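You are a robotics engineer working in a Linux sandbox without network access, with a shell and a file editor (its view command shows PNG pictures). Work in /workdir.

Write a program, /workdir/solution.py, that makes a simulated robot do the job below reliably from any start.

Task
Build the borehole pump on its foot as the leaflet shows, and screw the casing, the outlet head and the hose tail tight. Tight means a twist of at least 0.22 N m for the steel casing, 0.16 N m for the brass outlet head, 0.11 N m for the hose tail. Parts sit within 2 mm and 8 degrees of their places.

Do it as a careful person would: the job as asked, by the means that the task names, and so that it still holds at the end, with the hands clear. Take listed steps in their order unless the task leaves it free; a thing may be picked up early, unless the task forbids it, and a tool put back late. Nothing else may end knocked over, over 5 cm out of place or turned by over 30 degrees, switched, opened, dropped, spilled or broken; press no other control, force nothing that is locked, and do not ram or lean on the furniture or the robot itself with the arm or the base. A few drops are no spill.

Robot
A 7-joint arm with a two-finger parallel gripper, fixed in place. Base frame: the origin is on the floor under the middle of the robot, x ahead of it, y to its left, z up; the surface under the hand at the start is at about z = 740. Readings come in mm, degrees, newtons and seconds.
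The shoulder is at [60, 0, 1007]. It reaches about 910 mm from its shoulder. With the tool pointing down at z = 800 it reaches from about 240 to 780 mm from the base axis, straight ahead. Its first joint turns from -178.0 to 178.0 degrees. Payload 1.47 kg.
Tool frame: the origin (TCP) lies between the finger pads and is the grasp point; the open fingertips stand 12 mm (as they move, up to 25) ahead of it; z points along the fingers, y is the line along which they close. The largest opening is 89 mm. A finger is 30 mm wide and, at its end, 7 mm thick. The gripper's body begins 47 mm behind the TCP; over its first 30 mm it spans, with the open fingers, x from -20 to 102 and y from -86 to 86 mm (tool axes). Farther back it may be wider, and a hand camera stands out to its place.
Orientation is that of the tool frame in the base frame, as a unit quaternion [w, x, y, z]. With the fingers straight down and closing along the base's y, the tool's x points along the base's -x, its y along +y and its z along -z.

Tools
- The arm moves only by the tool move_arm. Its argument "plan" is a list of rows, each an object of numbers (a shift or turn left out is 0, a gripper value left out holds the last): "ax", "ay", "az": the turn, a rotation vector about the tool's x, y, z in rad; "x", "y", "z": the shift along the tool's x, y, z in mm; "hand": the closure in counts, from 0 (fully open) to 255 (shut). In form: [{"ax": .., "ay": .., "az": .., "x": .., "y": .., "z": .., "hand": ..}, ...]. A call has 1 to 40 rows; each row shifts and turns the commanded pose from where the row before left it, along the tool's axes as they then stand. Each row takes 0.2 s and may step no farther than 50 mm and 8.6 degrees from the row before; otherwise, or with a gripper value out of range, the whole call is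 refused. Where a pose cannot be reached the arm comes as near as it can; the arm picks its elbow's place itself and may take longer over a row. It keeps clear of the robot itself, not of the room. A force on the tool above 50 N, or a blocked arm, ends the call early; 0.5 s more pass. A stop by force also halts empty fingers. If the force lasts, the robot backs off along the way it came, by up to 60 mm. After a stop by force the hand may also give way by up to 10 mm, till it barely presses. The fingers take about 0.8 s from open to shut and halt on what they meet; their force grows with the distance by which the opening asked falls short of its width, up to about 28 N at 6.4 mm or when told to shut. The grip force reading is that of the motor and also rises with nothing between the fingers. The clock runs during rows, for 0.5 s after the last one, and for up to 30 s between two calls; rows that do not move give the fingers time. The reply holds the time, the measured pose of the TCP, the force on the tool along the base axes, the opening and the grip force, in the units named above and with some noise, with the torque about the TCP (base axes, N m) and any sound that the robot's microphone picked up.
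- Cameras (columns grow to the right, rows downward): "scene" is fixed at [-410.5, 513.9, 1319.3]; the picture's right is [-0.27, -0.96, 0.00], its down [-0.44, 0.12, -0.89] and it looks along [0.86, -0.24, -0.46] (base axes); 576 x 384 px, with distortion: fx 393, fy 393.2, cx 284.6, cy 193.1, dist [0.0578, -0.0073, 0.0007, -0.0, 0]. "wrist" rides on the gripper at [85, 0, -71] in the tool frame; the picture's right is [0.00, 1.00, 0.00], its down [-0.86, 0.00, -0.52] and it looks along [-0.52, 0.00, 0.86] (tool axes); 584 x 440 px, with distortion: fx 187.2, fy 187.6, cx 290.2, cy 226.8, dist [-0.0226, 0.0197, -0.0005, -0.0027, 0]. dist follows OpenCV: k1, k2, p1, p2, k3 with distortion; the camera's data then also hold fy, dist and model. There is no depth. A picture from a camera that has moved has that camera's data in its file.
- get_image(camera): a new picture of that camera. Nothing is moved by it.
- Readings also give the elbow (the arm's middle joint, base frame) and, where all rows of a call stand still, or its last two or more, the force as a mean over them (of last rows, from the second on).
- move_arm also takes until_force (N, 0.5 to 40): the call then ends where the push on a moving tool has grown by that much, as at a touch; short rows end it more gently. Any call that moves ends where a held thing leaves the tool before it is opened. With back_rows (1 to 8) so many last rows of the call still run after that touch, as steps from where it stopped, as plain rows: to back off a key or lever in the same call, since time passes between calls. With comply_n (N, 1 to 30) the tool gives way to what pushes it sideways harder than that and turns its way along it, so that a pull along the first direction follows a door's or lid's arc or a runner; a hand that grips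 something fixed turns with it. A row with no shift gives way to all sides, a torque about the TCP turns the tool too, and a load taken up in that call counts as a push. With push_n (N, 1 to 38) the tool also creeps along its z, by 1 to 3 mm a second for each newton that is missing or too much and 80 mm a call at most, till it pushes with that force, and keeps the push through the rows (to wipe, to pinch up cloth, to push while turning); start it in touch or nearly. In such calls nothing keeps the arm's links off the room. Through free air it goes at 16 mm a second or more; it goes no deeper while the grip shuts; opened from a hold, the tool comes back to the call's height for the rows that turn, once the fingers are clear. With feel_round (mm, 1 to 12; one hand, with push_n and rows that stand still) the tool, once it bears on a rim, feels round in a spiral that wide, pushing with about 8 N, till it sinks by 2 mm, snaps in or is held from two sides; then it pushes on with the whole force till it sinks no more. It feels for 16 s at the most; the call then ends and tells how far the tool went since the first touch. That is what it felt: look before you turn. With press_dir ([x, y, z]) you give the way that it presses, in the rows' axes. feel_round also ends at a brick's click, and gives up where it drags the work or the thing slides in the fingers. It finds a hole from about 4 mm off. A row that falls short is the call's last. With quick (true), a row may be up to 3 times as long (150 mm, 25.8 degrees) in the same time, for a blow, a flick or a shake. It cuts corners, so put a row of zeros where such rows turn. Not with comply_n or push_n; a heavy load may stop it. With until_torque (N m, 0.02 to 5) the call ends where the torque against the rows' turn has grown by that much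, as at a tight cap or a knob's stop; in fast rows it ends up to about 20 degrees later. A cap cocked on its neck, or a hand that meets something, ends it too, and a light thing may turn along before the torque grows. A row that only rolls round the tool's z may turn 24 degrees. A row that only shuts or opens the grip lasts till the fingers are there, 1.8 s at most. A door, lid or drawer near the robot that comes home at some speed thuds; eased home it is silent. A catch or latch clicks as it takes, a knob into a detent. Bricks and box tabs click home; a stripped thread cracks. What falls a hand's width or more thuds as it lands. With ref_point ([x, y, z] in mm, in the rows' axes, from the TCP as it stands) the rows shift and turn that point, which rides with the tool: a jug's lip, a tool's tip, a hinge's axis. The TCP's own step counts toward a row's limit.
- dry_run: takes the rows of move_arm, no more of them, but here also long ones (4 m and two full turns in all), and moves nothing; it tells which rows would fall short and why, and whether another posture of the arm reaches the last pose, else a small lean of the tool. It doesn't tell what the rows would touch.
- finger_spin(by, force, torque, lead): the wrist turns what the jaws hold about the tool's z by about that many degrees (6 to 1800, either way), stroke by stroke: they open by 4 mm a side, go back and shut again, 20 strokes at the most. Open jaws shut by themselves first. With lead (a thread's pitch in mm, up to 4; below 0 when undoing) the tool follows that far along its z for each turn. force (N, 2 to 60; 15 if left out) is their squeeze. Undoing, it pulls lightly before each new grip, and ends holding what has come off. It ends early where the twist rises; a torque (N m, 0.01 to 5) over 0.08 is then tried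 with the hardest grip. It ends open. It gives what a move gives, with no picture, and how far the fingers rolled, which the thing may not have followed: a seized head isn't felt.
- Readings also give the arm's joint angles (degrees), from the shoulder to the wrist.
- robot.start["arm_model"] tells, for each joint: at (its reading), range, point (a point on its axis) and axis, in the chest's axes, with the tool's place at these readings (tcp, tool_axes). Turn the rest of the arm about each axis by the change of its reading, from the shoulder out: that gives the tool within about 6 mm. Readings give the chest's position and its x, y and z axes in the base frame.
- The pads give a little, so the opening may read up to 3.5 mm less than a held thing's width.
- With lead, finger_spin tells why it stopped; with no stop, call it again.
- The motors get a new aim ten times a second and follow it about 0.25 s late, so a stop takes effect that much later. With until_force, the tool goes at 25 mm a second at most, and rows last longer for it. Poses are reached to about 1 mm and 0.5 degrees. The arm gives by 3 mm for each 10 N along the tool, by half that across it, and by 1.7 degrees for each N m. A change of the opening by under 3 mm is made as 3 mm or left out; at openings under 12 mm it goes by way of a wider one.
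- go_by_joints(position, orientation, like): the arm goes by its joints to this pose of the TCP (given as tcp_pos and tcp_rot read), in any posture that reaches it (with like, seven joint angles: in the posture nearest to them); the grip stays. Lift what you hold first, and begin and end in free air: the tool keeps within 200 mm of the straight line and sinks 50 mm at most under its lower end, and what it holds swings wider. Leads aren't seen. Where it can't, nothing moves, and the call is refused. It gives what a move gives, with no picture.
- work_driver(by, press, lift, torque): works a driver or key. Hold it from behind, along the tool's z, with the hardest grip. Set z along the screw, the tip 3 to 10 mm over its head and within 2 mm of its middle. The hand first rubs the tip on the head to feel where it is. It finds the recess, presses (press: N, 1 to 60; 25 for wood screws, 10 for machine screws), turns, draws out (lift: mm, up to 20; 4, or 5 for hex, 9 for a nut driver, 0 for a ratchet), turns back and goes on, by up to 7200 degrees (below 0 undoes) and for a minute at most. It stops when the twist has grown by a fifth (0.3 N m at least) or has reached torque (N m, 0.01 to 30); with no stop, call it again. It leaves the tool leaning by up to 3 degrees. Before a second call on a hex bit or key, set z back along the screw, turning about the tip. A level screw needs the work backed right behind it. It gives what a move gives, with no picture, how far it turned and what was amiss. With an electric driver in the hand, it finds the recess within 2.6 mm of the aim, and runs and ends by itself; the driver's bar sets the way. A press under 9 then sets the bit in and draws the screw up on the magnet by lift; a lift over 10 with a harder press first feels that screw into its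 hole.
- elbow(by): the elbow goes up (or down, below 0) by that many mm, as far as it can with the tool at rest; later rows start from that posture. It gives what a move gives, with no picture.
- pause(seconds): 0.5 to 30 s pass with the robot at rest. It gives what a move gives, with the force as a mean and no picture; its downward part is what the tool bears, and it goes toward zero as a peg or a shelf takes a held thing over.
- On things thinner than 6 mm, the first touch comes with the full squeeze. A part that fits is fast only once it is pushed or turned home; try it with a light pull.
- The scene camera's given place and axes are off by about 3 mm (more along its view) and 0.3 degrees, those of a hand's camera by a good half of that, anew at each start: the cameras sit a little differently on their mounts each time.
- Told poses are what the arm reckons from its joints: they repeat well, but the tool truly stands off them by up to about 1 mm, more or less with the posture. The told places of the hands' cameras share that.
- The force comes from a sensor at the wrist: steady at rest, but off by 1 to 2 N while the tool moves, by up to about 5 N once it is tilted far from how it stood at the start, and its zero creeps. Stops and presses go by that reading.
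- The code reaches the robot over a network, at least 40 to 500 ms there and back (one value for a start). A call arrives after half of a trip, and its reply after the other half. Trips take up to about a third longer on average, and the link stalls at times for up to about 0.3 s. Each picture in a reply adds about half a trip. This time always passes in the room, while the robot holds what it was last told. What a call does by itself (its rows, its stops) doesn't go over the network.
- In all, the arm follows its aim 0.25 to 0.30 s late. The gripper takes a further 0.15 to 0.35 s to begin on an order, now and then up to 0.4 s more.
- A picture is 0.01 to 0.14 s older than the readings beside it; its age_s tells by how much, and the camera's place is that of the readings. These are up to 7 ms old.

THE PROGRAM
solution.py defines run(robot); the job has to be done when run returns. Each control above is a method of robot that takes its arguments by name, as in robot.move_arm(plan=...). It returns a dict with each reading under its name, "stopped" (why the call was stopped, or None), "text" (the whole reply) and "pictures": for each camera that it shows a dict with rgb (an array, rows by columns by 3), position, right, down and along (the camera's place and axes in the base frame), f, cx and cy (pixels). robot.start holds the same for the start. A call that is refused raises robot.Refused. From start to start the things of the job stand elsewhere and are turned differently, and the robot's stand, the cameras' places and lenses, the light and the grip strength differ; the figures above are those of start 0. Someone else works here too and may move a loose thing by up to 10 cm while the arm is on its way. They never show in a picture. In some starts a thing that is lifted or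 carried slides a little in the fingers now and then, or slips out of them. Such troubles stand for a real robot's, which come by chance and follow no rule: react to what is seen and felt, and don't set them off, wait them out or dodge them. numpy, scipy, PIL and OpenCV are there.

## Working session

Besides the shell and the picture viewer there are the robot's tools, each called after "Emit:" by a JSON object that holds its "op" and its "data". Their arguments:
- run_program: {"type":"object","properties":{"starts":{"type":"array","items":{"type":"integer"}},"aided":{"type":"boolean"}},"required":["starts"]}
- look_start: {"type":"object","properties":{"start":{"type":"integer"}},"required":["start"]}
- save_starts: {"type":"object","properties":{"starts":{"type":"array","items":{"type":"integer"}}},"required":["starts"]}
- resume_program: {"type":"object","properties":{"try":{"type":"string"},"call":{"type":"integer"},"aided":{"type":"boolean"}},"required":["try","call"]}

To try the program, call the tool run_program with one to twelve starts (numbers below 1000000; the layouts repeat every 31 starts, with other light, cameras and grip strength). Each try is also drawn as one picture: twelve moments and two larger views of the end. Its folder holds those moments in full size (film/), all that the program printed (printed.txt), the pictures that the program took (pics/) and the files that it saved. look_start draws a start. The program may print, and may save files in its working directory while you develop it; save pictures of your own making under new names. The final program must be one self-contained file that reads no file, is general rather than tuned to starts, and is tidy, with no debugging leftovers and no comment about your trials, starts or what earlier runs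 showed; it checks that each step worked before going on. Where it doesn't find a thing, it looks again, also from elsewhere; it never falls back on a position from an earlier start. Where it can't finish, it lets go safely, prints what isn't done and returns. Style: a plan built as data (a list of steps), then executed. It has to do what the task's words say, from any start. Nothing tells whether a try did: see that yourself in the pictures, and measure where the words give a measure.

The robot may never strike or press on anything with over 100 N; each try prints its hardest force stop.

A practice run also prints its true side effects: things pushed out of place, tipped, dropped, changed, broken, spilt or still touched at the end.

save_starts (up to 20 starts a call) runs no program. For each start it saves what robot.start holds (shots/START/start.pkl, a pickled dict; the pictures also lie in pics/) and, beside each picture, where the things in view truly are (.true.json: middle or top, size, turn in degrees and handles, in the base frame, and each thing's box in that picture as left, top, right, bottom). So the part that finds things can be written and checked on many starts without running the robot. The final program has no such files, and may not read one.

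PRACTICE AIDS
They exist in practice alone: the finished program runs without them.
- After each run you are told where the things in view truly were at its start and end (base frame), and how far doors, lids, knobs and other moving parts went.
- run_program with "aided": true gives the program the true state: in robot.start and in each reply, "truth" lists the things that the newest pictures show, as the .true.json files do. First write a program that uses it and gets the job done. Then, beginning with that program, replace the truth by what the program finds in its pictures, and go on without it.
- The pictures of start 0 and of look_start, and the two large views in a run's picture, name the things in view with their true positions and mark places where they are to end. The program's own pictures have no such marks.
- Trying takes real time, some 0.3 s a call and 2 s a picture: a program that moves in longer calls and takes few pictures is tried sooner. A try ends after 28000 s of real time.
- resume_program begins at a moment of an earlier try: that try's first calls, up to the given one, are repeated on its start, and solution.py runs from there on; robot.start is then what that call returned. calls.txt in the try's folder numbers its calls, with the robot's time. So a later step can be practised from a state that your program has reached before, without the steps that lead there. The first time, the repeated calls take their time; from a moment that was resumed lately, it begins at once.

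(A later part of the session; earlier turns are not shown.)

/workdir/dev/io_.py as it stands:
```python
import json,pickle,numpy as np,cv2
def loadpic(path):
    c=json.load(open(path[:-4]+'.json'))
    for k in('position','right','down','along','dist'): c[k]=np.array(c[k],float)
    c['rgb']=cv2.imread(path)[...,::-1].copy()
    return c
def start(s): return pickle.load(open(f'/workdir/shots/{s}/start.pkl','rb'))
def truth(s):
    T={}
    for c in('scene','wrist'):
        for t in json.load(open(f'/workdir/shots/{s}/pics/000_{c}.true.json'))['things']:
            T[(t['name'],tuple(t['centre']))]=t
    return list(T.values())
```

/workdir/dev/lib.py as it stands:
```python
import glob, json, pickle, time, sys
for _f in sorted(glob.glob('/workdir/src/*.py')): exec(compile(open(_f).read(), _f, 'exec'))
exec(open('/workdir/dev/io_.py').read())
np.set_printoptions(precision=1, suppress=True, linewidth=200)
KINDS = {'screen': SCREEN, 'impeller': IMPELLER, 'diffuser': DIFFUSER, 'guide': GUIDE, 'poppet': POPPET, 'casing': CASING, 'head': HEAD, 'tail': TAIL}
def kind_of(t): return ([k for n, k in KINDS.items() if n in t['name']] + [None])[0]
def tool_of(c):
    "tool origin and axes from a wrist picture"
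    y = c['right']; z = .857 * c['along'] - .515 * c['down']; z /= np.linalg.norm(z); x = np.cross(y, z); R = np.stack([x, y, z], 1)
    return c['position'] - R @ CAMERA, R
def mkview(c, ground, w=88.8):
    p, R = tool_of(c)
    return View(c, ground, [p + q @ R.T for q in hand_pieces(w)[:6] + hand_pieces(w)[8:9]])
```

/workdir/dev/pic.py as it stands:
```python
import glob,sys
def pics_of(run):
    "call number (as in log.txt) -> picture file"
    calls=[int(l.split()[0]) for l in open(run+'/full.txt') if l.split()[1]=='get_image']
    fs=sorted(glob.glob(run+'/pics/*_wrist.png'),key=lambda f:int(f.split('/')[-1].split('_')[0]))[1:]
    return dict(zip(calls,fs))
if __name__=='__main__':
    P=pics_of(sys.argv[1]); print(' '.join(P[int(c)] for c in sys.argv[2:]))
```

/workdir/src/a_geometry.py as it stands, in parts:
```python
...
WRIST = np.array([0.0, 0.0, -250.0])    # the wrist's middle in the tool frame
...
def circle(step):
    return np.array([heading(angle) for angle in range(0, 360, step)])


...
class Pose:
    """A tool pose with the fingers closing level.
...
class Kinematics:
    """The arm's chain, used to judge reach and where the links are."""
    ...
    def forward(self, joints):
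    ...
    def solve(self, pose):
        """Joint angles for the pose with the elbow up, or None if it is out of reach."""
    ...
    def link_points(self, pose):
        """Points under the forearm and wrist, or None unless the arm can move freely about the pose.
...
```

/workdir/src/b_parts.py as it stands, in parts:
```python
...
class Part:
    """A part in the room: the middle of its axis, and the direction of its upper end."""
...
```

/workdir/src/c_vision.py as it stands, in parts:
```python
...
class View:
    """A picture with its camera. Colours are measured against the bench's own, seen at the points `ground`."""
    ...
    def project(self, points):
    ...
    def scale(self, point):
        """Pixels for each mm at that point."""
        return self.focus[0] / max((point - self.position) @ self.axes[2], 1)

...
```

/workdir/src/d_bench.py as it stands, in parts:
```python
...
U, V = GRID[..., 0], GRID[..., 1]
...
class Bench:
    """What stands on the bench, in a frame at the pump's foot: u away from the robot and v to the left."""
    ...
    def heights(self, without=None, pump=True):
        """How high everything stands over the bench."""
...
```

```bash
cd /workdir && for s in 8 15 18; do echo "=== $s"; head -30 runs/028_start$s/log.txt | cut -c1-200; done
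```

```text
=== 8
12   find_foot() -> None [551.8 396.5 740. ] 45.00 [-1.6  0.2  2.7 -0.1  0.1 -0. ]
50   examine(poppet[407.6 479.7 755. ] t0/0) -> poppet[407.  479.7 755. ] t0/0 
64   examine(impeller[456.3 696.2 750. ] t16/112) -> impeller[456.6 696.6 745.5] t0/0 
78   examine(tail[453.8 422.3 752. ] t90/-26) -> tail[449.4 424.8 763. ] t0/0 
78   survey() -> None 16 parts ()
78 > fit (intake screen@28)
78   choose(intake screen) -> screen[497.5 522.5 751. ] t0/0 P[496.8 518.7 776.2] y80 l37.3 r38 >None 
83   rims screen[497.5 522.5 751. ] t0/0 moved [ 0.1  0.6 -0.1] share 0.94 tilt 0.0
85   lower(P[496.9 519.3 776.2] y80 l37.3 r38) -> 0.93 d[ 0.6 -0.2  0.9] F[-0.1, 0.5, 1.0]
86   close_on(screen[497.6 523.1 750.9] t0/0, P[496.9 519.3 776.2] y80 l37.3 r38, 60.00) -> None o58.9 G[-12.2  -0.   22.4] l37.3 j[ 34  43  17 100  51  11 -84]
86 > carry (P[563.2 323.5 956.2] y99 l37.3 r81)
88   rims screen[562.4 326.7 931.8] t0/-81 moved [ 0.7  0.2 -2.3] share 0.87 tilt 0.5
88   look_in_hand() -> None G[-13.6   0.7  24.3] l36.9 j[ 16  19   5 100  41  58 -99] [('e screen', [563.0, 326.0, 931.0], 99.0, 0)]
90   lower(P[551.7 392.7 803.6] y99 l36.9 r73) -> 1.23 d[ 0.2 -0.4  1.2] F[0.0, 0.2, 1.4]
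94   lower(P[552.7 390.7 809.7] y99 l45.0 r76) -> 8.13 d[ 0.1 -0.7  0. ] F[-0.4, 0.3, 1.2]
95   gauge(intake screen, 28) -> 2.13 
95 > recover (intake screen@28)
102   lower(P[552.7 390.7 809.7] y99 l45.0 r76) -> 8.03 d[ 0.5 -1.1  0. ] F[-0.8, -0.2, 1.3]
103   gauge(intake screen, 28) -> 2.03 
103 > take_off (intake screen@28, 30.03)
109   lower(P[552.4 392.7 806.3] y99 l37.3 r74) -> -0.37 d[ 0.4 -0.8 -0.4] F[-0.1, 0.1, 1.0]
110   close_on(screen[551.8 396.5 781. ] t0/0, P[552.4 392.7 806.3] y99 l37.3 r74, 60.00) -> None o58.9 G[-12.2  -0.   22.4] l37.3 j[  25   36    5  100   51   41 -108]
111 > set_aside (37.30)
111 > carry (P[360.3 367.2 796.2] y101 l37.3 r68)
113   lower(P[360.3 367.2 773.2] y101 l37.3 r68) -> 5.06 d[0.4 0.4 0. ] F[-0.5, 0.7, 1.2]
128   examine(screen[359.5 371.  753.1] t0/88) -> screen[359.8 371.  751. ] t0/0 
128   choose(intake screen) -> screen[359.8 371.  751. ] t0/0 P[360.6 367.2 776.2] y101 l37.3 r68 >None 
134   rims screen[359.8 371.  751. ] t0/0 moved [-0.3  0.2 -0.1] share 0.94 tilt 0.0
136   lower(P[360.3 367.4 776.2] y101 l37.3 r67) -> 0.74 d[ 0.7 -0.1  0.7] F[0.4, 0.6, 0.3]
137   close_on(screen[359.6 371.2 750.9] t0/0, P[360.3 367.4 776.2] y101 l37.3 r67, 60.00) -> None o58.9 G[-12.2   0.   22.4] l37.3 j[  39   17    3  135   80   30 -131]
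=== 15
12   find_foot() -> None [410.5 394.6 740. ] 44.86 [-0.6  0.1 -2.2 -0.1  0.1 -0. ]
50   examine(poppet[499.7 343.4 755. ] t0/0) -> poppet[499.7 343.4 755. ] t0/0 
64   examine(tail[378.9 333.7 763. ] t0/0) -> tail[377.7 333.  763. ] t0/0 
64   survey() -> None 16 parts ()
64 > fit (intake screen@28)
64   choose(intake screen) -> screen[311.6 686.1 751. ] t0/0 P[308.  684.8 776.2] y20 l37.3 r-61 >None 
69   rims screen[311.6 686.1 751. ] t0/0 moved [ 0.1  0.4 -0. ] share 0.94 tilt 0.0
71   lower(P[308.  685.2 776.2] y20 l37.3 r-61) -> -0.23 d[ 0.1  0.1 -0.2] F[-0.5, 0.4, -0.4]
72   close_on(screen[311.7 686.5 751. ] t0/0, P[308.  685.2 776.2] y20 l37.3 r-61, 60.00) -> None o59.3 G[-12.2  -0.   22.4] l37.3 j[ 79  54  -5  75 -46  38  92]
72 > carry (P[337.4 383.8 956.2] y8 l37.3 r-62)
74   rims screen[340.9 383.8 930.9] t0/8 moved [ 0.2 -0.5 -1.3] share 0.89 tilt 0.3
74   look_in_hand() -> None G[-12.9   0.5  23.5] l37.5 j[ 81  -9 -17 137 -53  42  93] [('e screen', [340.0, 385.0, 931.0], -73.0, 0)]
76   lower(P[406.5 394.4 802.5] y8 l37.5 r-54) -> 1.79 d[0.2 0.3 1.8] F[-0.4, -0.6, 3.4]
80   lower(P[404.7 393.7 809.7] y8 l45.0 r-57) -> 7.33 d[-0.4  0.1  0. ] F[-0.7, 0.5, -0.3]
83   gauge(intake screen, 28) -> 1.33 
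83 > fit (impeller@67)
83   choose(impeller) -> impeller[287.2 448.  745.5] t0/0 P[278.2 445.9 769.6] y13 l45.0 r-70 >None 
88   rims impeller[287.2 448.  745.5] t0/0 moved [ 0.4 -0.7 -0.1] share 0.94 tilt 0.0
88   hex_corner(impeller[287.6 447.3 745.4] t0/0) -> 25.36 
90   lower(P[278.6 445.2 769.4] y13 l45.0 r-70) -> -0.05 d[ 0.1  0.1 -0. ] F[-0.4, 0.3, -1.0]
91   close_on(impeller[287.6 447.3 745.4] t0/0, P[278.6 445.2 769.4] y13 l45.0 r-70, 38.80) -> None o38.6 G[-10.5   0.   23.5] l45.0 j[ 76  22  -1 131 -88  38 141]
91 > carry (P[340.2 431.  949.6] y333 l45.0 r-104)
93   rims impeller[348.3 426.3 924.9] t0/153 moved [ 0.2 -0.6 -1.4] share 0.75 tilt 0.4
93   look_in_hand() -> None G[-11.2   0.4  24.8] l44.7 j[ 73  15   1 108 -46  74 122] [('impeller', [348.0, 426.0, 925.0], -167.0, 0)]
95   lower(P[402.3 399.3 835. ] y333 l44.7 r-96) -> 1.68 d[-0.2  0.7  1.7] F[-1.0, 0.0, 2.2]
99   lower(P[403.6 398.1 839.6] y333 l45.0 r-96) -> 7.03 d[-0.9  0.9  0. ] F[-0.8, 0.1, 0.3]
100   gauge(impeller, 67) -> 1.03 
100 > fit (diffuser@64)
100   choose(diffuser) -> diffuser[503.6 141.  751. ] t0/0 P[500.4 133.3 770.9] y68 l45.0 r72 >None 
105   rims diffuser[503.6 141.  751. ] t0/0 moved [ 0.5  0.2 -0.1] share 0.94 tilt 0.0
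=== 18
13   find_foot() -> None [445.4 289.3 740. ] 44.94 [ 0.1  0.1 -3.8 -0.2  0.2 -0. ]
51   examine(poppet[224.8 274.5 755. ] t0/0) -> poppet[224.1 274.5 755. ] t0/0 
65   examine(tail[334.6 348.8 752. ] t90/139) -> tail[330.2 348.8 752. ] t90/142 
65   survey() -> None 16 parts (tail[330.2 348.8 752. ] t90/142)
65 > fit (intake screen@28)
65   choose(intake screen) -> screen[400.3 419.5 751. ] t0/0 P[403.7 417.6 776.2] y151 l37.3 r115 >None 
71   rims screen[400.3 419.5 751. ] t0/0 moved [-0.5  0.6 -0. ] share 0.94 tilt 0.0
73   lower(P[403.2 418.2 776.2] y151 l37.3 r115) -> 0.40 d[-0.1 -0.3  0.4] F[-0.1, -0.4, 0.3]
74   close_on(screen[399.8 420.1 751. ] t0/0, P[403.2 418.2 776.2] y151 l37.3 r115, 60.00) -> None o59.6 G[-12.2   0.   22.4] l37.3 j[  35   39    3   96   35   64 -134]
74 > carry (P[441.4 215.6 956.2] y87 l37.3 r77)
76   rims screen[441.9 218.9 931.5] t0/87 moved [ 0.1 -0.1 -2.4] share 0.89 tilt 0.1
76   look_in_hand() -> None G[-13.8   0.1  24.3] l37.0 j[  22  -12   -6  138   45   49 -100] [('e screen', [442.0, 219.0, 931.0], -162.0, 0)]
78   lower(P[445.1 285.7 803.7] y87 l37.0 r67) -> 1.24 d[ 0.2 -0.2  1.2] F[-0.2, 0.0, -0.2]
82   lower(P[445.1 283.5 809.7] y87 l45.0 r71) -> 7.53 d[ 0.1 -0.4  0. ] F[-0.2, -0.6, 0.2]
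85   gauge(intake screen, 28) -> 1.53 
85 > fit (impeller@67)
85   choose(impeller) -> impeller[383.1 198.9 745.5] t0/0 P[374.  200.2 769.6] y-8 l45.0 r-67 >None 
90   rims impeller[383.1 198.9 745.5] t0/0 moved [ 0.5  0.7 -0.1] share 0.94 tilt 0.0
90   hex_corner(impeller[383.5 199.5 745.4] t0/0) -> 19.69 
92   lower(P[374.4 200.9 769.4] y-8 l45.0 r-67) -> 0.17 d[ 0.2 -0.2  0.2] F[-0.2, 0.0, -0.1]
93   close_on(impeller[383.5 199.5 745.4] t0/0, P[374.4 200.9 769.4] y-8 l45.0 r-67, 38.80) -> None o38.8 G[-10.5  -0.   23.5] l45.0 j[  37    5    7  156 -107   37  154]
93 > carry (P[387.6 343.5 949.6] y317 l45.0 r-110)
95   rims impeller[394.1 336.8 925.6] t0/-43 moved [ 0.2  0.1 -1.9] share 0.85 tilt 0.6
95   look_in_hand() -> None G[-11.8  -0.2  24.9] l44.3 j[ 49  11  17 112 -45  80 128] [('impeller', [394.0, 337.0, 926.0], -164.0, 0)]
97   lower(P[438.7 295.3 835.6] y317 l44.3 r-102) -> 1.03 d[0.4 0.3 1. ] F[-0.9, 2.7, 1.5]
101   lower(P[439.7 294.6 839.6] y317 l45.0 r-102) -> 6.93 d[ 0.4 -0.   0. ] F[-0.7, -0.2, 0.7]
102   gauge(impeller, 67) -> 0.93 
102 > fit (diffuser@64)
102   choose(diffuser) -> diffuser[564.5 -13.8 751. ] t0/0 P[559.3  -7.3 770.9] y-52 l45.0 r-70 >None 
107   rims diffuser[564.5 -13.8 751. ] t0/0 moved [ 0.4 -0.9 -0.1] share 0.94 tilt 0.0
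```

```bash
cd /workdir && grep -h "gauge(" runs/028_start{1,2,6,15,18}/log.txt | awk '{ $1=""; print }' | cut -c1-60 | paste -sd';' | sed 's/gauge//g; s/ -> /=/g' | cut -c1-4500; echo; n=$(grep -n "met something" runs/028_start18/log.txt | head -1 | cut -d: -f1); sed -n "$((n-5)),$((n+3))p" runs/028_start18/log.txt | cut -c1-200; grep -B3 "met something" runs/028_start18/log.txt | grep "lower" | cut -c1-200
```

```text
 (intake screen, 28)=1.53; (impeller, 67)=1.03; (diffuser, 64)=0.75; (impeller, 86)=1.03; (diffuser, 83)=1.05; (impeller, 105)=1.03; (diffuser, 102)=0.95; (impeller, 124)=0.93; (diffuser, 121)=1.15; (impeller, 143)=1.13; (diffuser, 140)=1.05; (shaft guide, 159)=1.05; (poppet, 176)=1.45; (casing, 56.50)=0.80; (casing, 52)=0.70; (outlet head, 195.00)=-6.47; (outlet head, 195.00)=-8.97; (outlet head, 195.00)=-9.67; (intake screen, 28)=0.93; (impeller, 67)=0.53; (diffuser, 64)=0.75; (impeller, 86)=-6.97; (impeller, 86)=0.73; (diffuser, 83)=0.65; (impeller, 105)=0.83; (diffuser, 102)=0.65; (impeller, 124)=0.63; (diffuser, 121)=0.65; (impeller, 143)=-6.27; (impeller, 143)=0.63; (diffuser, 140)=0.75; (intake screen, 28)=0.73; (impeller, 67)=-0.37; (diffuser, 64)=-0.55; (impeller, 86)=-0.37; (diffuser, 83)=-0.55; (impeller, 105)=-0.27; (diffuser, 102)=-0.45; (impeller, 124)=-0.57; (diffuser, 121)=-0.55; (impeller, 143)=-0.27; (diffuser, 140)=-0.65; (shaft guide, 159)=-0.45; (poppet, 176)=-0.05; (intake screen, 28)=1.33; (impeller, 67)=1.03; (diffuser, 64)=0.95; (impeller, 86)=0.93; (diffuser, 83)=0.95; (impeller, 105)=0.83; (diffuser, 102)=1.25; (impeller, 124)=0.83; (diffuser, 121)=0.85; (impeller, 143)=-6.87; (impeller, 143)=-6.57; (impeller, 143)=-6.87; (impeller, 143)=-6.67; (impeller, 143)=-6.37; (intake screen, 28)=1.53; (impeller, 67)=0.93; (diffuser, 64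)=0.95; (impeller, 86)=0.73; (diffuser, 83)=0.85; (impeller, 105)=0.83; (diffuser, 102)=0.85; (impeller, 124)=0.73; (diffuser, 121)=0.55; (impeller, 143)=0.73; (diffuser, 140)=-7.55; (diffuser, 140)=-7.55; (diffuser, 140)=-7.25; (diffuser, 140)=-7.35; (diffuser, 140)=-7.45

270   rims diffuser[837.  270.7 751. ] t0/0 moved [ -6.4 -10.7  -0. ] share 0.10 tilt 0.0
283   examine(diffuser[837.  270.7 751. ] t0/0) -> diffuser[838.2 271.9 751. ] t0/0 
283   choose(diffuser) -> diffuser[838.2 271.9 751. ] t0/0 P[835.  268.2 771.8] y49 l37.0 r36 >None 
287   rims diffuser[838.2 271.9 751. ] t0/0 moved [ 1.4  0.1 -0. ] share 0.74 tilt 0.0
289   lower(P[836.5 268.3 771.8] y49 l37.0 r36) -> 6.04 d[ 1.8 -0.   6. ] F[0.0, -0.4, -0.4]
289   ! close_on: Trouble('the fingers met something on their way down to the diffuser')
289 > recover (diffuser@140)
295   lower(P[445.  281.6 923.6] y87 l45.0 r71) -> -1.55 d[-0.6  0.6 -1.6] F[0.1, -0.5, 0.0]
296   gauge(diffuser, 140) -> -7.55 
289   lower(P[836.5 268.3 771.8] y49 l37.0 r36) -> 6.04 d[ 1.8 -0.   6. ] F[0.0, -0.4, -0.4]
371   lower(P[837.1 268.  771.8] y49 l37.0 r36) -> 5.20 d[1.6 0.3 5.2] F[-0.2, -0.6, -0.5]
453   lower(P[835.4 268.6 771.8] y49 l37.0 r36) -> 4.73 d[1.8 0.2 4.7] F[-0.1, -0.6, -0.8]
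535   lower(P[835.6 268.5 771.8] y49 l37.0 r36) -> 5.03 d[ 1.5 -0.4  5. ] F[0.3, -0.6, -0.5]
617   lower(P[835.6 268.4 771.8] y49 l37.0 r36) -> 4.71 d[1.3 0.3 4.7] F[0.0, -0.8, -0.2]
699   lower(P[835.6 268.6 771.8] y49 l37.0 r36) -> 5.83 d[ 2.  -0.4  5.8] F[0.4, -0.9, 0.0]
```

View /workdir/runs/028_start18/film.png

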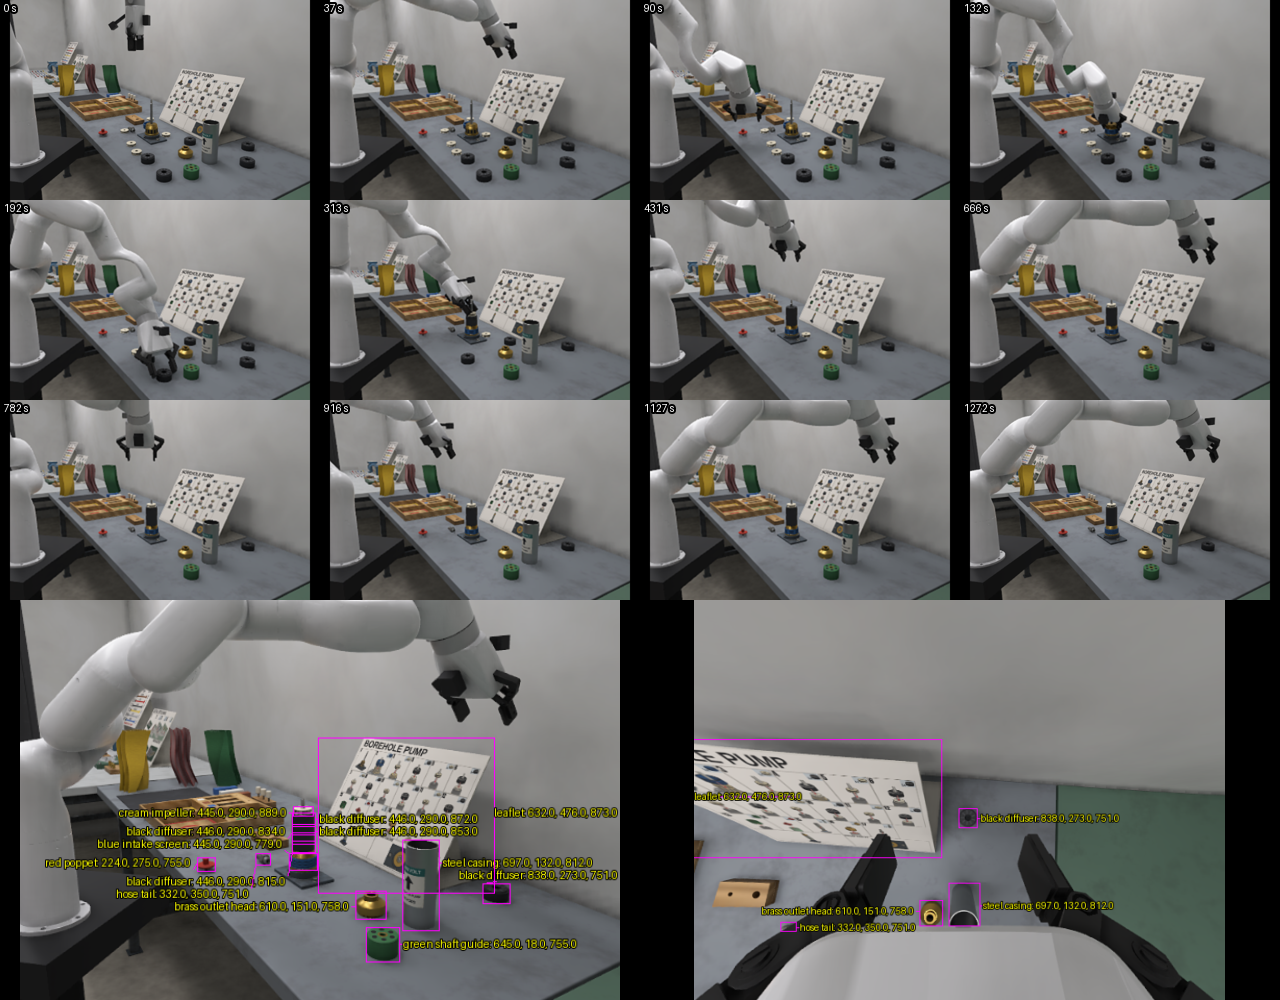

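```bash
cd /workdir && grep -E "^(286|287|288|289) " runs/028_start18/full.txt | cut -c1-600; python dev/pic.py 028_start18 287 2>&1 | tail -3; cat runs/028_start18/printed.txt | tail -5 | cut -c1-300
```

```text
286 move_arm t: 556.0 | tcp_pos: [834.8, 268.2, 832.8] | force: [0.0, -0.5, -0.7] | wrist_torque: [0.1, -0.04, 0.06] | opening: 60.8 | finger_force: 0.1 | joint angles: [12.4, 65.7, 6.8, 50.2, 25.1, 35.9, -52.5]
287 get_image taken
288 move_arm t: 558.0 | tcp_pos: [836.3, 268.7, 831.6] | force: [0.2, -0.4, -0.6] | wrist_torque: [0.09, -0.01, 0.06] | opening: 60.8 | finger_force: 0.1 | joint angles: [12.5, 66.4, 6.8, 49.0, 25.0, 36.3, -52.3]
289 move_arm t: 561.9 | tcp_pos: [838.3, 268.3, 777.8] | force: [0.0, -0.4, -0.4] | wrist_torque: [0.07, -0.03, 0.06] | opening: 60.8 | finger_force: 0.1 | joint angles: [12.3, 73.3, 8.3, 45.5, 25.0, 32.9, -54.6] | the forearm leant on something, up to 11 N
    calls=[int(l.split()[0]) for l in open(run+'/full.txt') if l.split()[1]=='get_image']
                                      ~~~~^^^^^^^^^^^^^^^^^
FileNotFoundError: [Errno 2] No such file or directory: '028_start18/full.txt'
Trouble with the diffuser: the fingers met something on their way down to the diffuser
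Trouble with the diffuser: the fingers met something on their way down to the diffuser
Trouble with the diffuser: the fingers met something on their way down to the diffuser
Stopped: the diffuser could not be fitted. Not fitted: diffuser, shaft guide, poppet, casing, outlet head, hose tail.
calls 701 real 676 s
```

```bash
cd /workdir && cat > tmp/q.py <<'E'
exec(open('dev/lib.py').read())
st=start(18); K=Kinematics(st); print(st['arm_model'])
for j in ([12.3,73.3,8.3,45.5,25.0,32.9,-54.6],):
    tcp,tool,pts,ax=K.forward(np.array(j)); print(tcp); print(pts); print(ax*10); print(tcp+tool@WRIST)
p=Pose(np.array([836.5,268.3,771.8]),49,37); print(K.solve(p)); L=K.link_points(p); d=np.linalg.norm(L[:,:2]-(697,132),axis=1); print(L[d<35][:,2].min())
b=pickle.load(open(glob.glob('runs/028_start18/bench*.pkl')[0],'rb')); print([(n,c) for n,c,a in b['parts']], b['leaflet'])
E
python tmp/q.py; grep -h "leant\|leaned" runs/02[78]*/full.txt | cut -c1-20,200-420 | head -20; ls runs/028_start18/film | head -20
```

```text
{'at': [38.76, -9.46, -0.22, 100.76, -0.13, 88.74, -141.49], 'range': [[-175.0, 175.0], [-116.0, 118.0], [-175.0, 175.0], [-3.0, 181.0], [-175.0, 175.0], [-95.0, 178.0], [-175.0, 175.0]], 'point': [[60.0, 0.0, 0.0], [60.0, 0.0, 0.0], [22.4, -30.2, 289.0], [62.9, 2.1, 297.6], [332.2, 216.5, 367.4], [332.2, 216.5, 367.4], [391.7, 263.7, 270.3]], 'axis': [[0.0, 0.0, 1.0], [-0.626, 0.7798, 0.0], [-0.1282, -0.1029, 0.9864], [-0.623, 0.7822, 0.0006], [0.782, 0.6229, -0.0226], [-0.623, 0.7822, -0.0016], [0.0005, -0.0016, -1.0]], 'slides': [False, False, False, False, False, False, False], 'tcp': [391.8, 263.4, 120.5], 'tool_axes': [[-1.0, -0.0005, -0.0005], [-0.0005, 1.0, -0.0016], [0.0005, -0.0016, -1.0]]}
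[838.4 268.4 777.2]
[[  60.     0.  1007.1]
 [  60.     0.  1007.1]
 [ 334.2   59.8 1091.4]
 [ 347.1   70.4 1041.6]
 [ 670.5  168.9  946.5]
 [ 670.5  168.9  946.5]
 [ 778.9  199.7  896.3]]
[[ 0.   0.  10. ]
 [-2.1  9.8  0. ]
 [ 9.4  2.   2.9]
 [-2.5  9.6  1.4]
 [ 8.3  2.9 -4.7]
 [-0.2  8.7  4.9]
 [ 4.   4.6 -7.9]]
[739.  153.7 975.9]
[ 16.   73.4   0.   45.2  35.5  34.4 -58. ]
908.3024212689023
[('casing', array([695.6, 132.1, 812. ])), ('shaft guide', array([644.1,  16.6, 755. ])), ('outlet head', array([610.2, 150.6, 757.8])), ('diffuser', array([837. , 270.7, 751. ])), ('poppet', array([224.8, 274.5, 755. ])), ('hose tail', array([330.2, 350.1, 752. ]))] [[ 712.   257.2  740. ]
 [ 835.8  380.8 1005. ]
 [ 878.3  423.2  740. ]
 [ 404.   565.8  740. ]
 [ 527.9  689.5 1005. ]
 [ 570.3  731.8  740. ]]
289 move_arm t: 561. 32.9, -54.6] | the forearm leant on something, up to 11 N
290 move_arm t: 565., 60.2, -40.7] | the forearm leant on something, up to 11 N
371 move_arm t: 703., 33.3, -55.2] | the forearm leant on something, up to 9 N
372 move_arm t: 706., 60.4, -40.2] | the forearm leant on something, up to 9 N
453 move_arm t: 844., 32.8, -54.8] | the forearm leant on something, up to 8 N
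454 move_arm t: 847.8, 60.6, -40.7] | the forearm leant on something, up to 8 N
535 move_arm t: 987.2.4, -54.6] | the forearm leant on something, up to 8 N
536 move_arm t: 990.60.6, -40.4] | the forearm leant on something, up to 7 N
617 move_arm t: 1124, 33.1, -55.7] | the forearm leant on something, up to 9 N
618 move_arm t: 1126 60.5, -40.5] | the forearm leant on something, up to 9 N
699 move_arm t: 126632.3, -54.6] | the forearm leant on something, up to 11 N
700 move_arm t: 1269, 60.0, -40.6] | the forearm leant on something, up to 12 N
00_0s.png
01_37s.png
02_90s.png
03_132s.png
04_192s.png
05_313s.png
06_431s.png
07_666s.png
08_782s.png
09_916s.png
10_1127s.png
11_1272s.png
```

```bash
cd /workdir && ls runs/028_start18/pics | head -3; ls runs/028_start18/pics | grep scene | head; grep -E " t: (8[89]|9[01]|13[0-3]|19[0-3]|31[2-4])\." runs/028_start18/full.txt | sed -E 's/force:.*joint angles/ja/' | cut -c1-160; python -c "
import cv2;print(cv2.imread('runs/028_start18/film/02_90s.png').shape)"
```

```text
000_scene.json
000_scene.png
000_wrist.json
000_scene.json
000_scene.png
59 move_arm t: 89.6 | tcp_pos: [274.8, 219.5, 843.6] | ja: [32.6, -23.8, -1.8, 167.0, 54.0, 38.4, -114.8]
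78 move_arm t: 132.0 | tcp_pos: [445.3, 285.5, 804.9] | ja: [27.4, 13.1, 1.5, 135.8, 74.6, 31.8, -124.1]
79 move_arm t: 133.3 | tcp_pos: [445.3, 285.5, 804.9] | ja: [27.4, 13.1, 1.5, 135.8, 74.5, 31.7, -124.1]
109 move_arm t: 192.2 | tcp_pos: [559.7, -8.4, 770.2] | ja: [11.4, 22.6, -1.8, 130.6, -88.3, 37.6, 140.4]
165 move_arm t: 313.5 | tcp_pos: [436.7, 292.5, 874.0] | ja: [42.1, 4.8, 9.6, 135.8, -68.8, 45.7, 123.2]
166 move_arm t: 314.8 | tcp_pos: [436.1, 292.4, 873.5] | ja: [42.1, 4.8, 9.6, 135.9, -68.9, 45.7, 123.4]
(400, 640, 3)
```

```bash
cd /workdir && cat > tmp/q.py <<'E'
exec(open('dev/lib.py').read())
st=start(18); K=Kinematics(st); c=loadpic('runs/028_start18/pics/000_scene.png'); print(c['rgb'].shape, c['f'],c['cx'],c['cy'])
out=[]
for f,j in (('02_90s',[32.6,-23.8,-1.8,167.0,54.0,38.4,-114.8]),('03_132s',[27.4,13.1,1.5,135.8,74.6,31.8,-124.1]),('04_192s',[11.4,22.6,-1.8,130.6,-88.3,37.6,140.4]),('05_313s',[42.1,4.8,9.6,135.8,-68.8,45.7,123.2])):
    im=cv2.imread('runs/028_start18/film/%s.png'%f); v=View(c)
    tcp,tool,pts,ax=K.forward(np.array(j))
    S=2; im=cv2.resize(im,None,fx=S,fy=S,interpolation=cv2.INTER_CUBIC)
    def px(p):
        q=v.project(np.array(p)); return tuple(np.int32(S*((q-v.middle)*400/384+(320,200))))
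    def ball(p,r,col): cv2.circle(im,px(p),int(S*r*v.scale(p)*400/384),col,1); cv2.circle(im,px(p),2,col,-1)
    ball(pts[4],52,(0,0,255)); ball(tcp+tool@WRIST,52,(0,200,0)); cv2.line(im,px(pts[4]),px(pts[4]-80*ax[5]),(255,0,0),2); cv2.line(im,px(pts[4]),px(pts[4]-300*ax[4]),(0,255,255),1); ball(pts[4]-150*ax[4],52,(0,255,255)); ball(pts[3],60,(255,0,255)); cv2.circle(im,px(tcp),3,(0,0,255),-1)
    x,y=px(pts[4]); x=max(x,330);y=max(y,260); out.append(im[y-260:y+240,x-330:x+270])
cv2.imwrite('tmp/a.png',np.vstack([np.hstack(out[:2]),np.hstack(out[2:])]))
E
python tmp/q.py
```

```text
(384, 576, 3) 477.6 284.6 193.1
```

View /workdir/tmp/a.png

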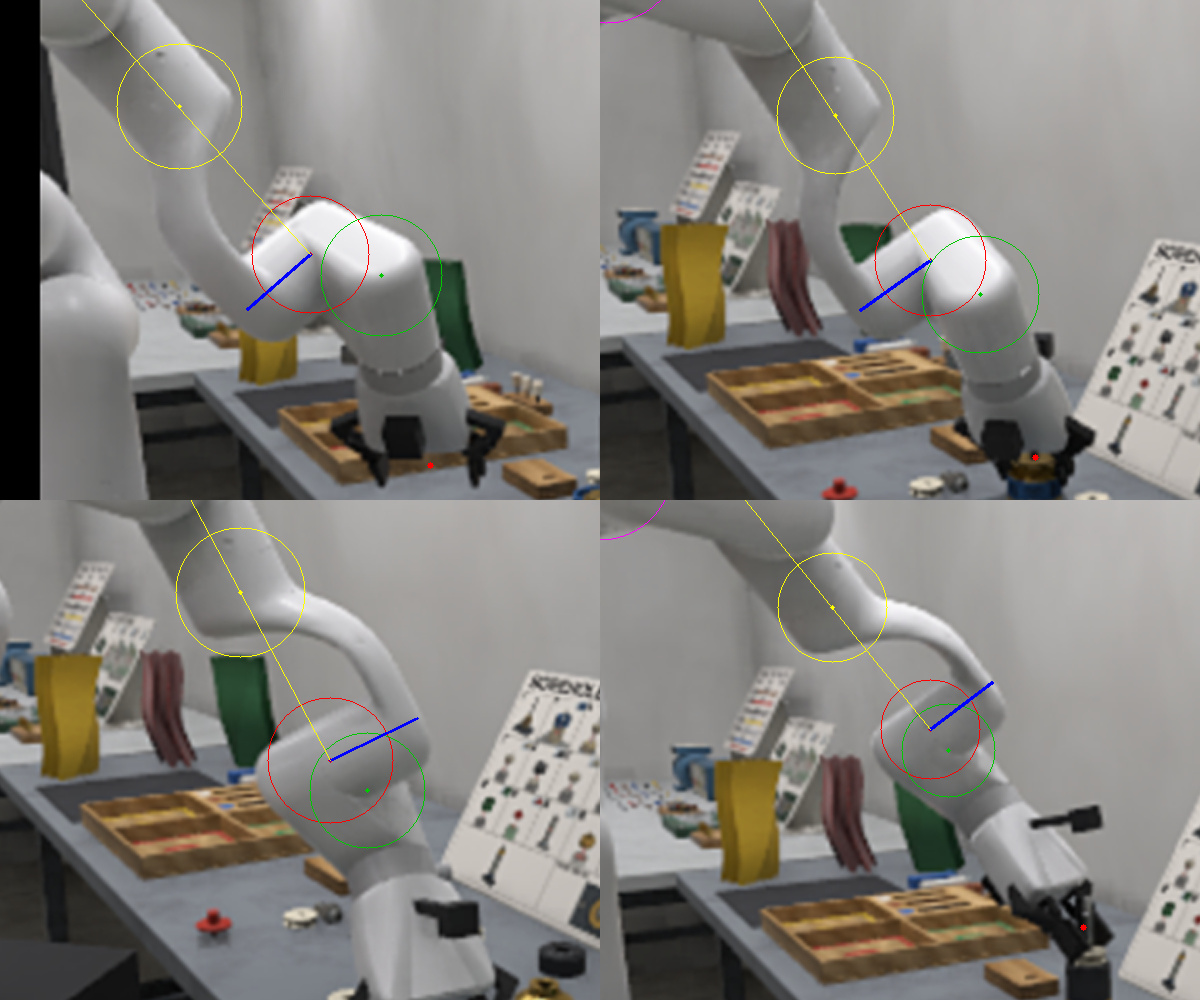

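```bash
cd /workdir
cat > tmp/q.py <<'E'
exec(open('dev/lib.py').read())
B=json.load(open('dev/bench.json'))
for n in range(31):
    b=Bench(B[str(n)][0],B[str(n)][1]); uv=lambda c:np.int32((np.array(c)-b.foot)@b.ahead.T)
    T=truth(n); o=[(t['name'][:12],uv(t['centre']).tolist()) for t in T if kind_of(t) is None and 'foot' not in t['name']]
    P=[(kind_of(t).name.split()[-1][:4],uv(t['centre']).tolist()) for t in T if kind_of(t)]
    print(n,np.int32(b.foot[:2]),int(b.facing),len(P),dict(o),[p for p in P if p[1][0]>100 or (np.hypot(*p[1])<100 and p[1][0]>0)])
out=[]
for s in (1,2,6,8,15,18):
    d=pickle.load(open(sorted(glob.glob(f'runs/028_start{s}/bench*.pkl'),key=lambda f:int(f.split('bench')[-1][:-4]))[0],'rb'))
    b=Bench(d['foot'],d['facing']); b.top=np.unpackbits(d['top'])[:U.size].reshape(U.shape)>0; b.fixed=np.float32(d['fixed'])
    b.parts=[Part([k for k in KINDS.values() if k.name==n][0],c,a) for n,c,a in d['parts']]
    print(s,((d['leaflet']-b.foot)@b.ahead.T)[[0,3]].ravel())
    im=np.dstack([b.top*90,np.minimum(b.fixed*2,255),(b.heights()-b.fixed)*8]).clip(0,255).astype(np.uint8)
    out.append(im[::-1,::-1][30:410,60:660])
cv2.imwrite('tmp/a.png',np.vstack([np.hstack(out[i:i+2]) for i in (0,2,4)]))
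E
python tmp/q.py | sed "s/'//g"
```

```text
0 [442 296] 45 16 {} [(scre, [181, 271])]
1 [517  47] 0 16 {} [(impe, [115, 120]), (impe, [121, 199])]
2 [547 395] 45 16 {} [(impe, [111, 265]), (diff, [111, -15]), (diff, [123, -207]), (diff, [142, -348])]
3 [472 329] 45 16 {} [(impe, [104, 22]), (impe, [118, 182]), (guid, [108, -84]), (popp, [106, 115]), (casi, [160, -348]), (head, [113, -255])]
4 [451 290] 45 16 {} [(diff, [103, -171]), (impe, [89, 40]), (diff, [127, -253]), (popp, [87, -28])]
5 [514 287] 44 16 {} [(impe, [104, 20]), (impe, [76, -53])]
6 [586 287] 44 16 {} [(scre, [115, 74]), (impe, [123, 321]), (impe, [173, 255])]
7 [445 362] 45 16 {} [(diff, [94, -22]), (impe, [219, 293])]
8 [556 395] 45 16 {} [(impe, [142, 282]), (diff, [79, -24]), (impe, [127, 200]), (casi, [103, -261])]
9 [481 326] 45 16 {} [(diff, [101, -374]), (impe, [109, 202]), (diff, [231, -275])]
10 [514 365] 44 16 {} [(impe, [103, 271]), (casi, [110, -268])]
11 [589 206] 44 16 {} [(diff, [22, -78]), (guid, [108, -238]), (casi, [123, 0])]
12 [481 320] 44 16 {} [(scre, [121, 120]), (impe, [126, 52]), (impe, [109, -121]), (casi, [119, -16])]
13 [490 326] 44 16 {} [(scre, [196, 211]), (guid, [176, -351]), (tail, [113, 86])]
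14 [517 359] 45 16 {} [(scre, [106, -26]), (impe, [118, 163]), (impe, [106, 313]), (casi, [117, -349])]
15 [412 386] 45 16 {} [(scre, [142, 284]), (impe, [74, 56]), (popp, [32, -90]), (head, [103, -368])]
16 [478 260] 45 16 {} [(impe, [217, 280]), (guid, [243, -299])]
17 [520 353] 45 16 {} [(impe, [174, 259]), (casi, [224, -311]), (tail, [105, 64])]
18 [448 290] 45 16 {} [(diff, [104, -130]), (impe, [67, -7]), (diff, [263, -287]), (impe, [120, 226]), (diff, [154, -374])]
19 [550 257] 45 16 {} [(scre, [104, 73]), (diff, [78, -16]), (popp, [130, 279])]
20 [ 517 -145] 0 16 {} [(scre, [102, -14]), (impe, [218, 270]), (diff, [198, -285])]
21 [550 326] 45 16 {} [(scre, [86, 50]), (impe, [149, 333]), (tail, [114, 181])]
22 [544 263] 45 16 {} [(impe, [158, 206]), (casi, [90, -2])]
23 [568 173] 0 16 {} [(scre, [103, 112]), (impe, [91, 34]), (diff, [103, -153]), (casi, [203, -248])]
24 [556 251] 45 16 {} [(scre, [106, 121]), (diff, [101, -4]), (diff, [61, -79]), (casi, [234, -270])]
25 [553 251] 44 16 {} [(impe, [175, 260]), (impe, [112, 46])]
26 [517 290] 44 16 {} [(scre, [103, 136]), (diff, [108, -61]), (impe, [12, 82]), (diff, [107, 47]), (casi, [106, -243])]
27 [571  77] 0 16 {} [(diff, [162, -238]), (impe, [126, 249]), (popp, [117, -12]), (casi, [181, -309])]
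28 [ 619 -112] 0 16 {} [(scre, [88, 0]), (casi, [147, -360]), (head, [130, -255])]
29 [ 622 -109] 0 16 {} [(impe, [121, 126]), (impe, [118, -15]), (popp, [182, 248])]
30 [547 254] 44 16 {} [(impe, [246, 301]), (casi, [184, -266])]
1 [ 166. -213.  166.  223.]
2 [ 168. -213.  168.  225.]
6 [168. -69. 168. 225.]
8 [ 166. -215.  166.  223.]
15 [146. -77. 146. 219.]
18 [ 166. -211.  166.  225.]
```

View /workdir/tmp/a.png

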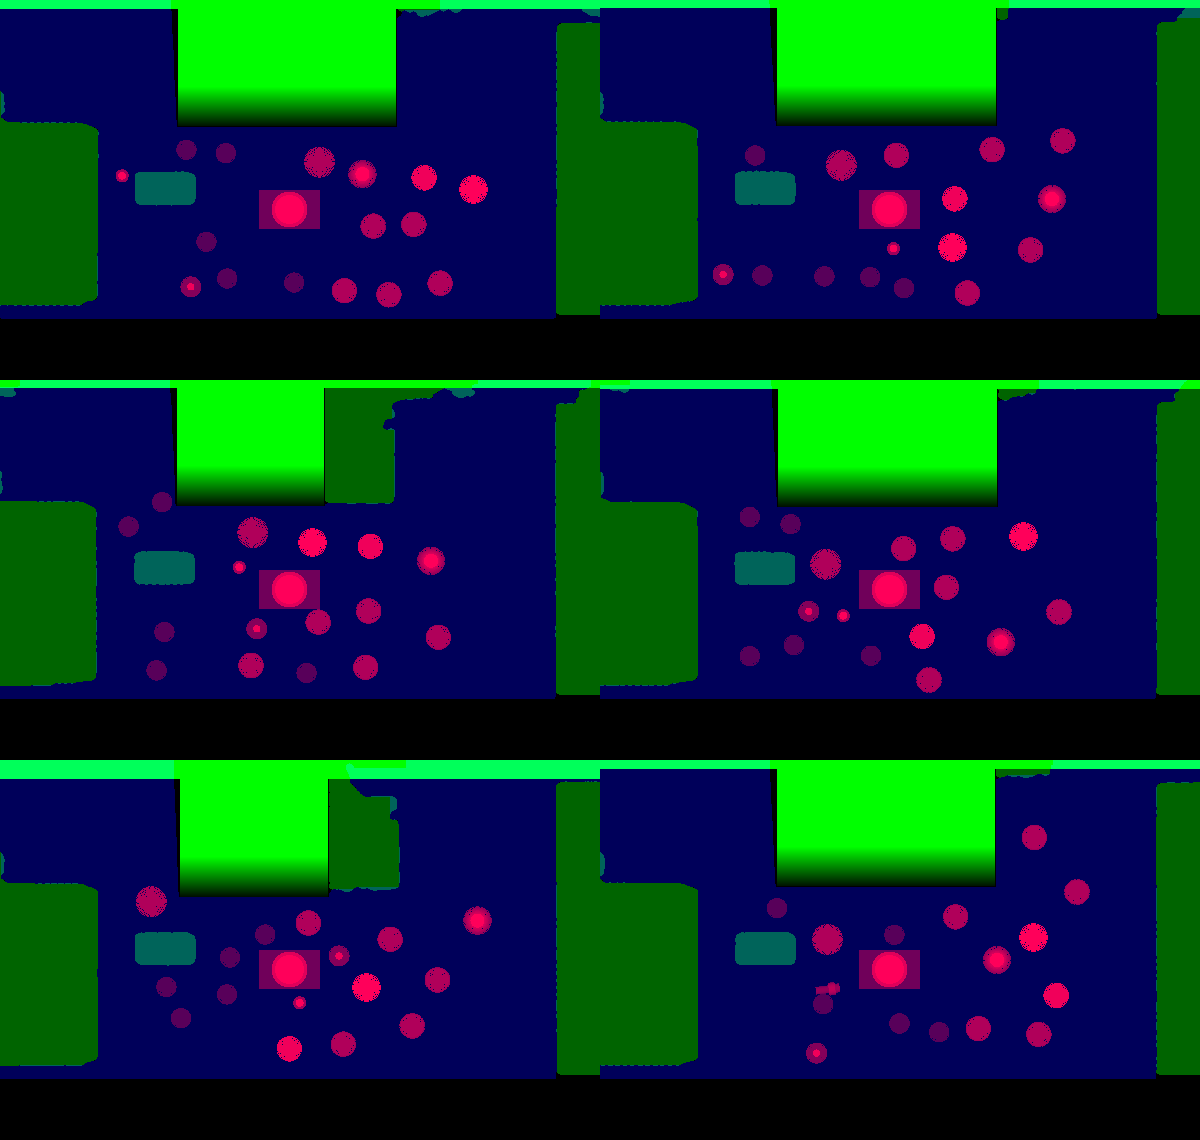

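```bash
cd /workdir && python - <<'E'
import cv2,numpy as np
o=[cv2.resize(cv2.imread(f'shots/{n}/pics/000_scene.png')[90:330,130:530],None,fx=1.5,fy=1.5,interpolation=cv2.INTER_CUBIC) for n in (13,22,23,25)]
cv2.imwrite('tmp/a.png',np.vstack([np.hstack(o[:2]),np.hstack(o[2:])]))
E
python - <<'E'
exec(open('/workdir/dev/io_.py').read())
for n in (13,22,25,15):
    print(n,[(t['name'],t['centre'],t.get('yaw'),t.get('size')) for t in truth(n) if 'leaflet' in t['name'] or 'foot' in t['name']], json.load(open('/workdir/dev/bench.json'))[str(n)])
E
```

```text
13 [] [[490.0, 326.0], 44.5]
22 [] [[544.0, 263.0], 45.0]
25 [] [[553.0, 251.0], 44.5]
15 [] [[412.0, 386.0], 45.0]
```

View /workdir/tmp/a.png

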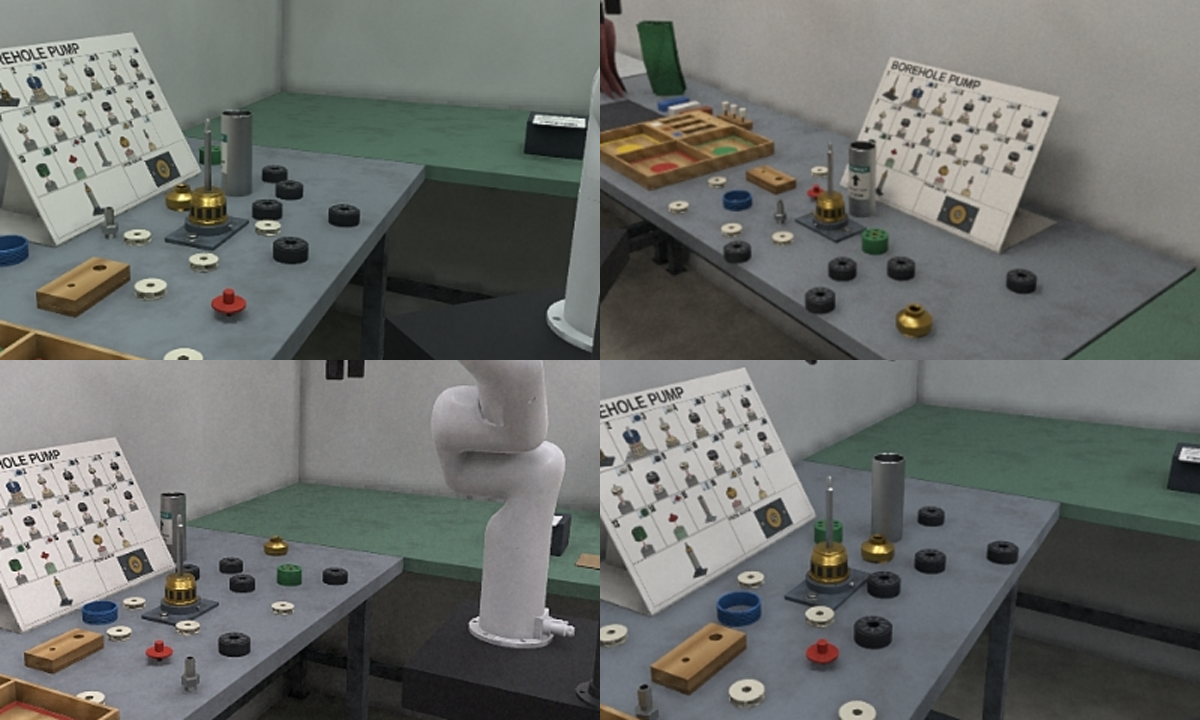

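```bash
cd /workdir && awk '$1>=330 && $1<=405' runs/028_start1/log.txt | cut -c1-190; grep -h "STOP\|SOUND" runs/028_start{2,6,8,15,18}/log.txt | cut -c1-120 | head -30
```

```text
332   lower(P[516.1  35.3 956.3] y55 l45.0 r72) -> 6.70 d[0.1 0.2 0. ] F[0.1, -0.8, 1.4]
333   gauge(casing, 52) -> 0.70 
333 > fit (outlet head@190.5)
333   choose(outlet head) -> head[ 590.2 -105.3  757.8] t0/0 P[ 584.3 -110.1  772.2] y39 l45.0 r69 >None 
338   rims head[ 590.2 -105.3  757.8] t0/0 moved [-0.4  0.6 -0.1] share 0.94 tilt 0.0
340   lower(P[ 583.9 -109.5  772.1] y39 l45.0 r68) -> 0.61 d[0.1 0.4 0.6] F[0.4, -0.6, 0.6]
341   close_on(head[ 589.8 -104.7  757.7] t0/0, P[ 583.9 -109.5  772.1] y39 l45.0 r68, 55.00) -> None o54.8 G[-4.8 -0.  15.6] l45.0 j[ -24   26    3  124   85   37 -135]
341 > carry (P[475.3 -23.  986.2] y55 l45.0 r83)
342   STOP move_arm stopped in row 7: the held thing left the tool; the commanded pose is now the measured one
342   ! carry: Trouble('stopped in row 7: the held thing left the tool; the commanded pose is now the measured one')
342 > recover (outlet head@190.5)
348   lower(P[515.4  34.3 992.1] y55 l45.0 r72) -> -0.47 d[ 0.5  0.4 -0.5] F[0.1, -0.6, 0.8]
349   gauge(outlet head, 195.00) -> -6.47 
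386   examine(tail[588.  372.6 763. ] t0/0) -> tail[587.4 375.1 763. ] t0/0 
386   survey() -> None 2 parts ()
386   choose(outlet head) -> head[462.8  -2.1 757.8] t0/0 P[456.9  -7.  772.2] y40 l45.0 r64 >None 
391   rims head[462.8  -2.1 757.8] t0/0 moved [-5.6 -1.1  0. ] share 0.40 tilt 0.0
393   lower(P[451.3  -8.  772.2] y40 l45.0 r65) -> 0.78 d[0.3 0.5 0.8] F[0.2, -0.4, 0.8]
394   close_on(head[457.2  -3.2 757.8] t0/0, P[451.3  -8.  772.2] y40 l45.0 r65, 55.00) -> None o55.1 G[-4.8  0.  15.6] l45.0 j[  -8    7   -4  152  106   36 -152]
394 > carry (P[475.3 -23.  986.2] y55 l45.0 r83)
396   rims head[479.8 -16.5 972.3] t0/55 moved [ 0.1  2.  -1.8] share 0.40 tilt 0.1
396   look_in_hand() -> None G[-4.9 -1.1 18.1] l45.0 j[ -14  -18   -7  141   51   56 -106] [('let head', [482.0, -16.0, 975.0], 78.0, 133)]
398   lower(P[515.4  32.3 966. ] y55 l45.0 r73) -> 5.01 d[-0.5 -0.8  0. ] F[-0.8, -0.1, 1.3]
399   feel_down() -> None d[0. 0. 0.] F[-0.7, 0.7, 4.6]
400   lower(P[521.1  29.5 966. ] y53 l45.6 r71) -> 2.11 d[0.  0.1 2.1] F[-1.7, 0.8, 7.8]
402   SOUND thud
404   lower(P[515.2  34.4 992.1] y53 l45.0 r70) -> -2.97 d[ 0.3 -0.  -3. ] F[0.0, -0.7, 0.8]
405   gauge(outlet head, 195.00) -> -8.97 
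405 > recover (outlet head@190.5)
126   STOP move_arm stopped in row 6: the held thing left the tool; the commanded pose is now the measured one
126   SOUND thud
299   STOP move_arm stopped in row 14: the held thing left the tool; the commanded pose is now the measured one
290   STOP move_arm stopped in row 3: it sank and bears again, or is held from two sides; the commanded pose is now the 
```

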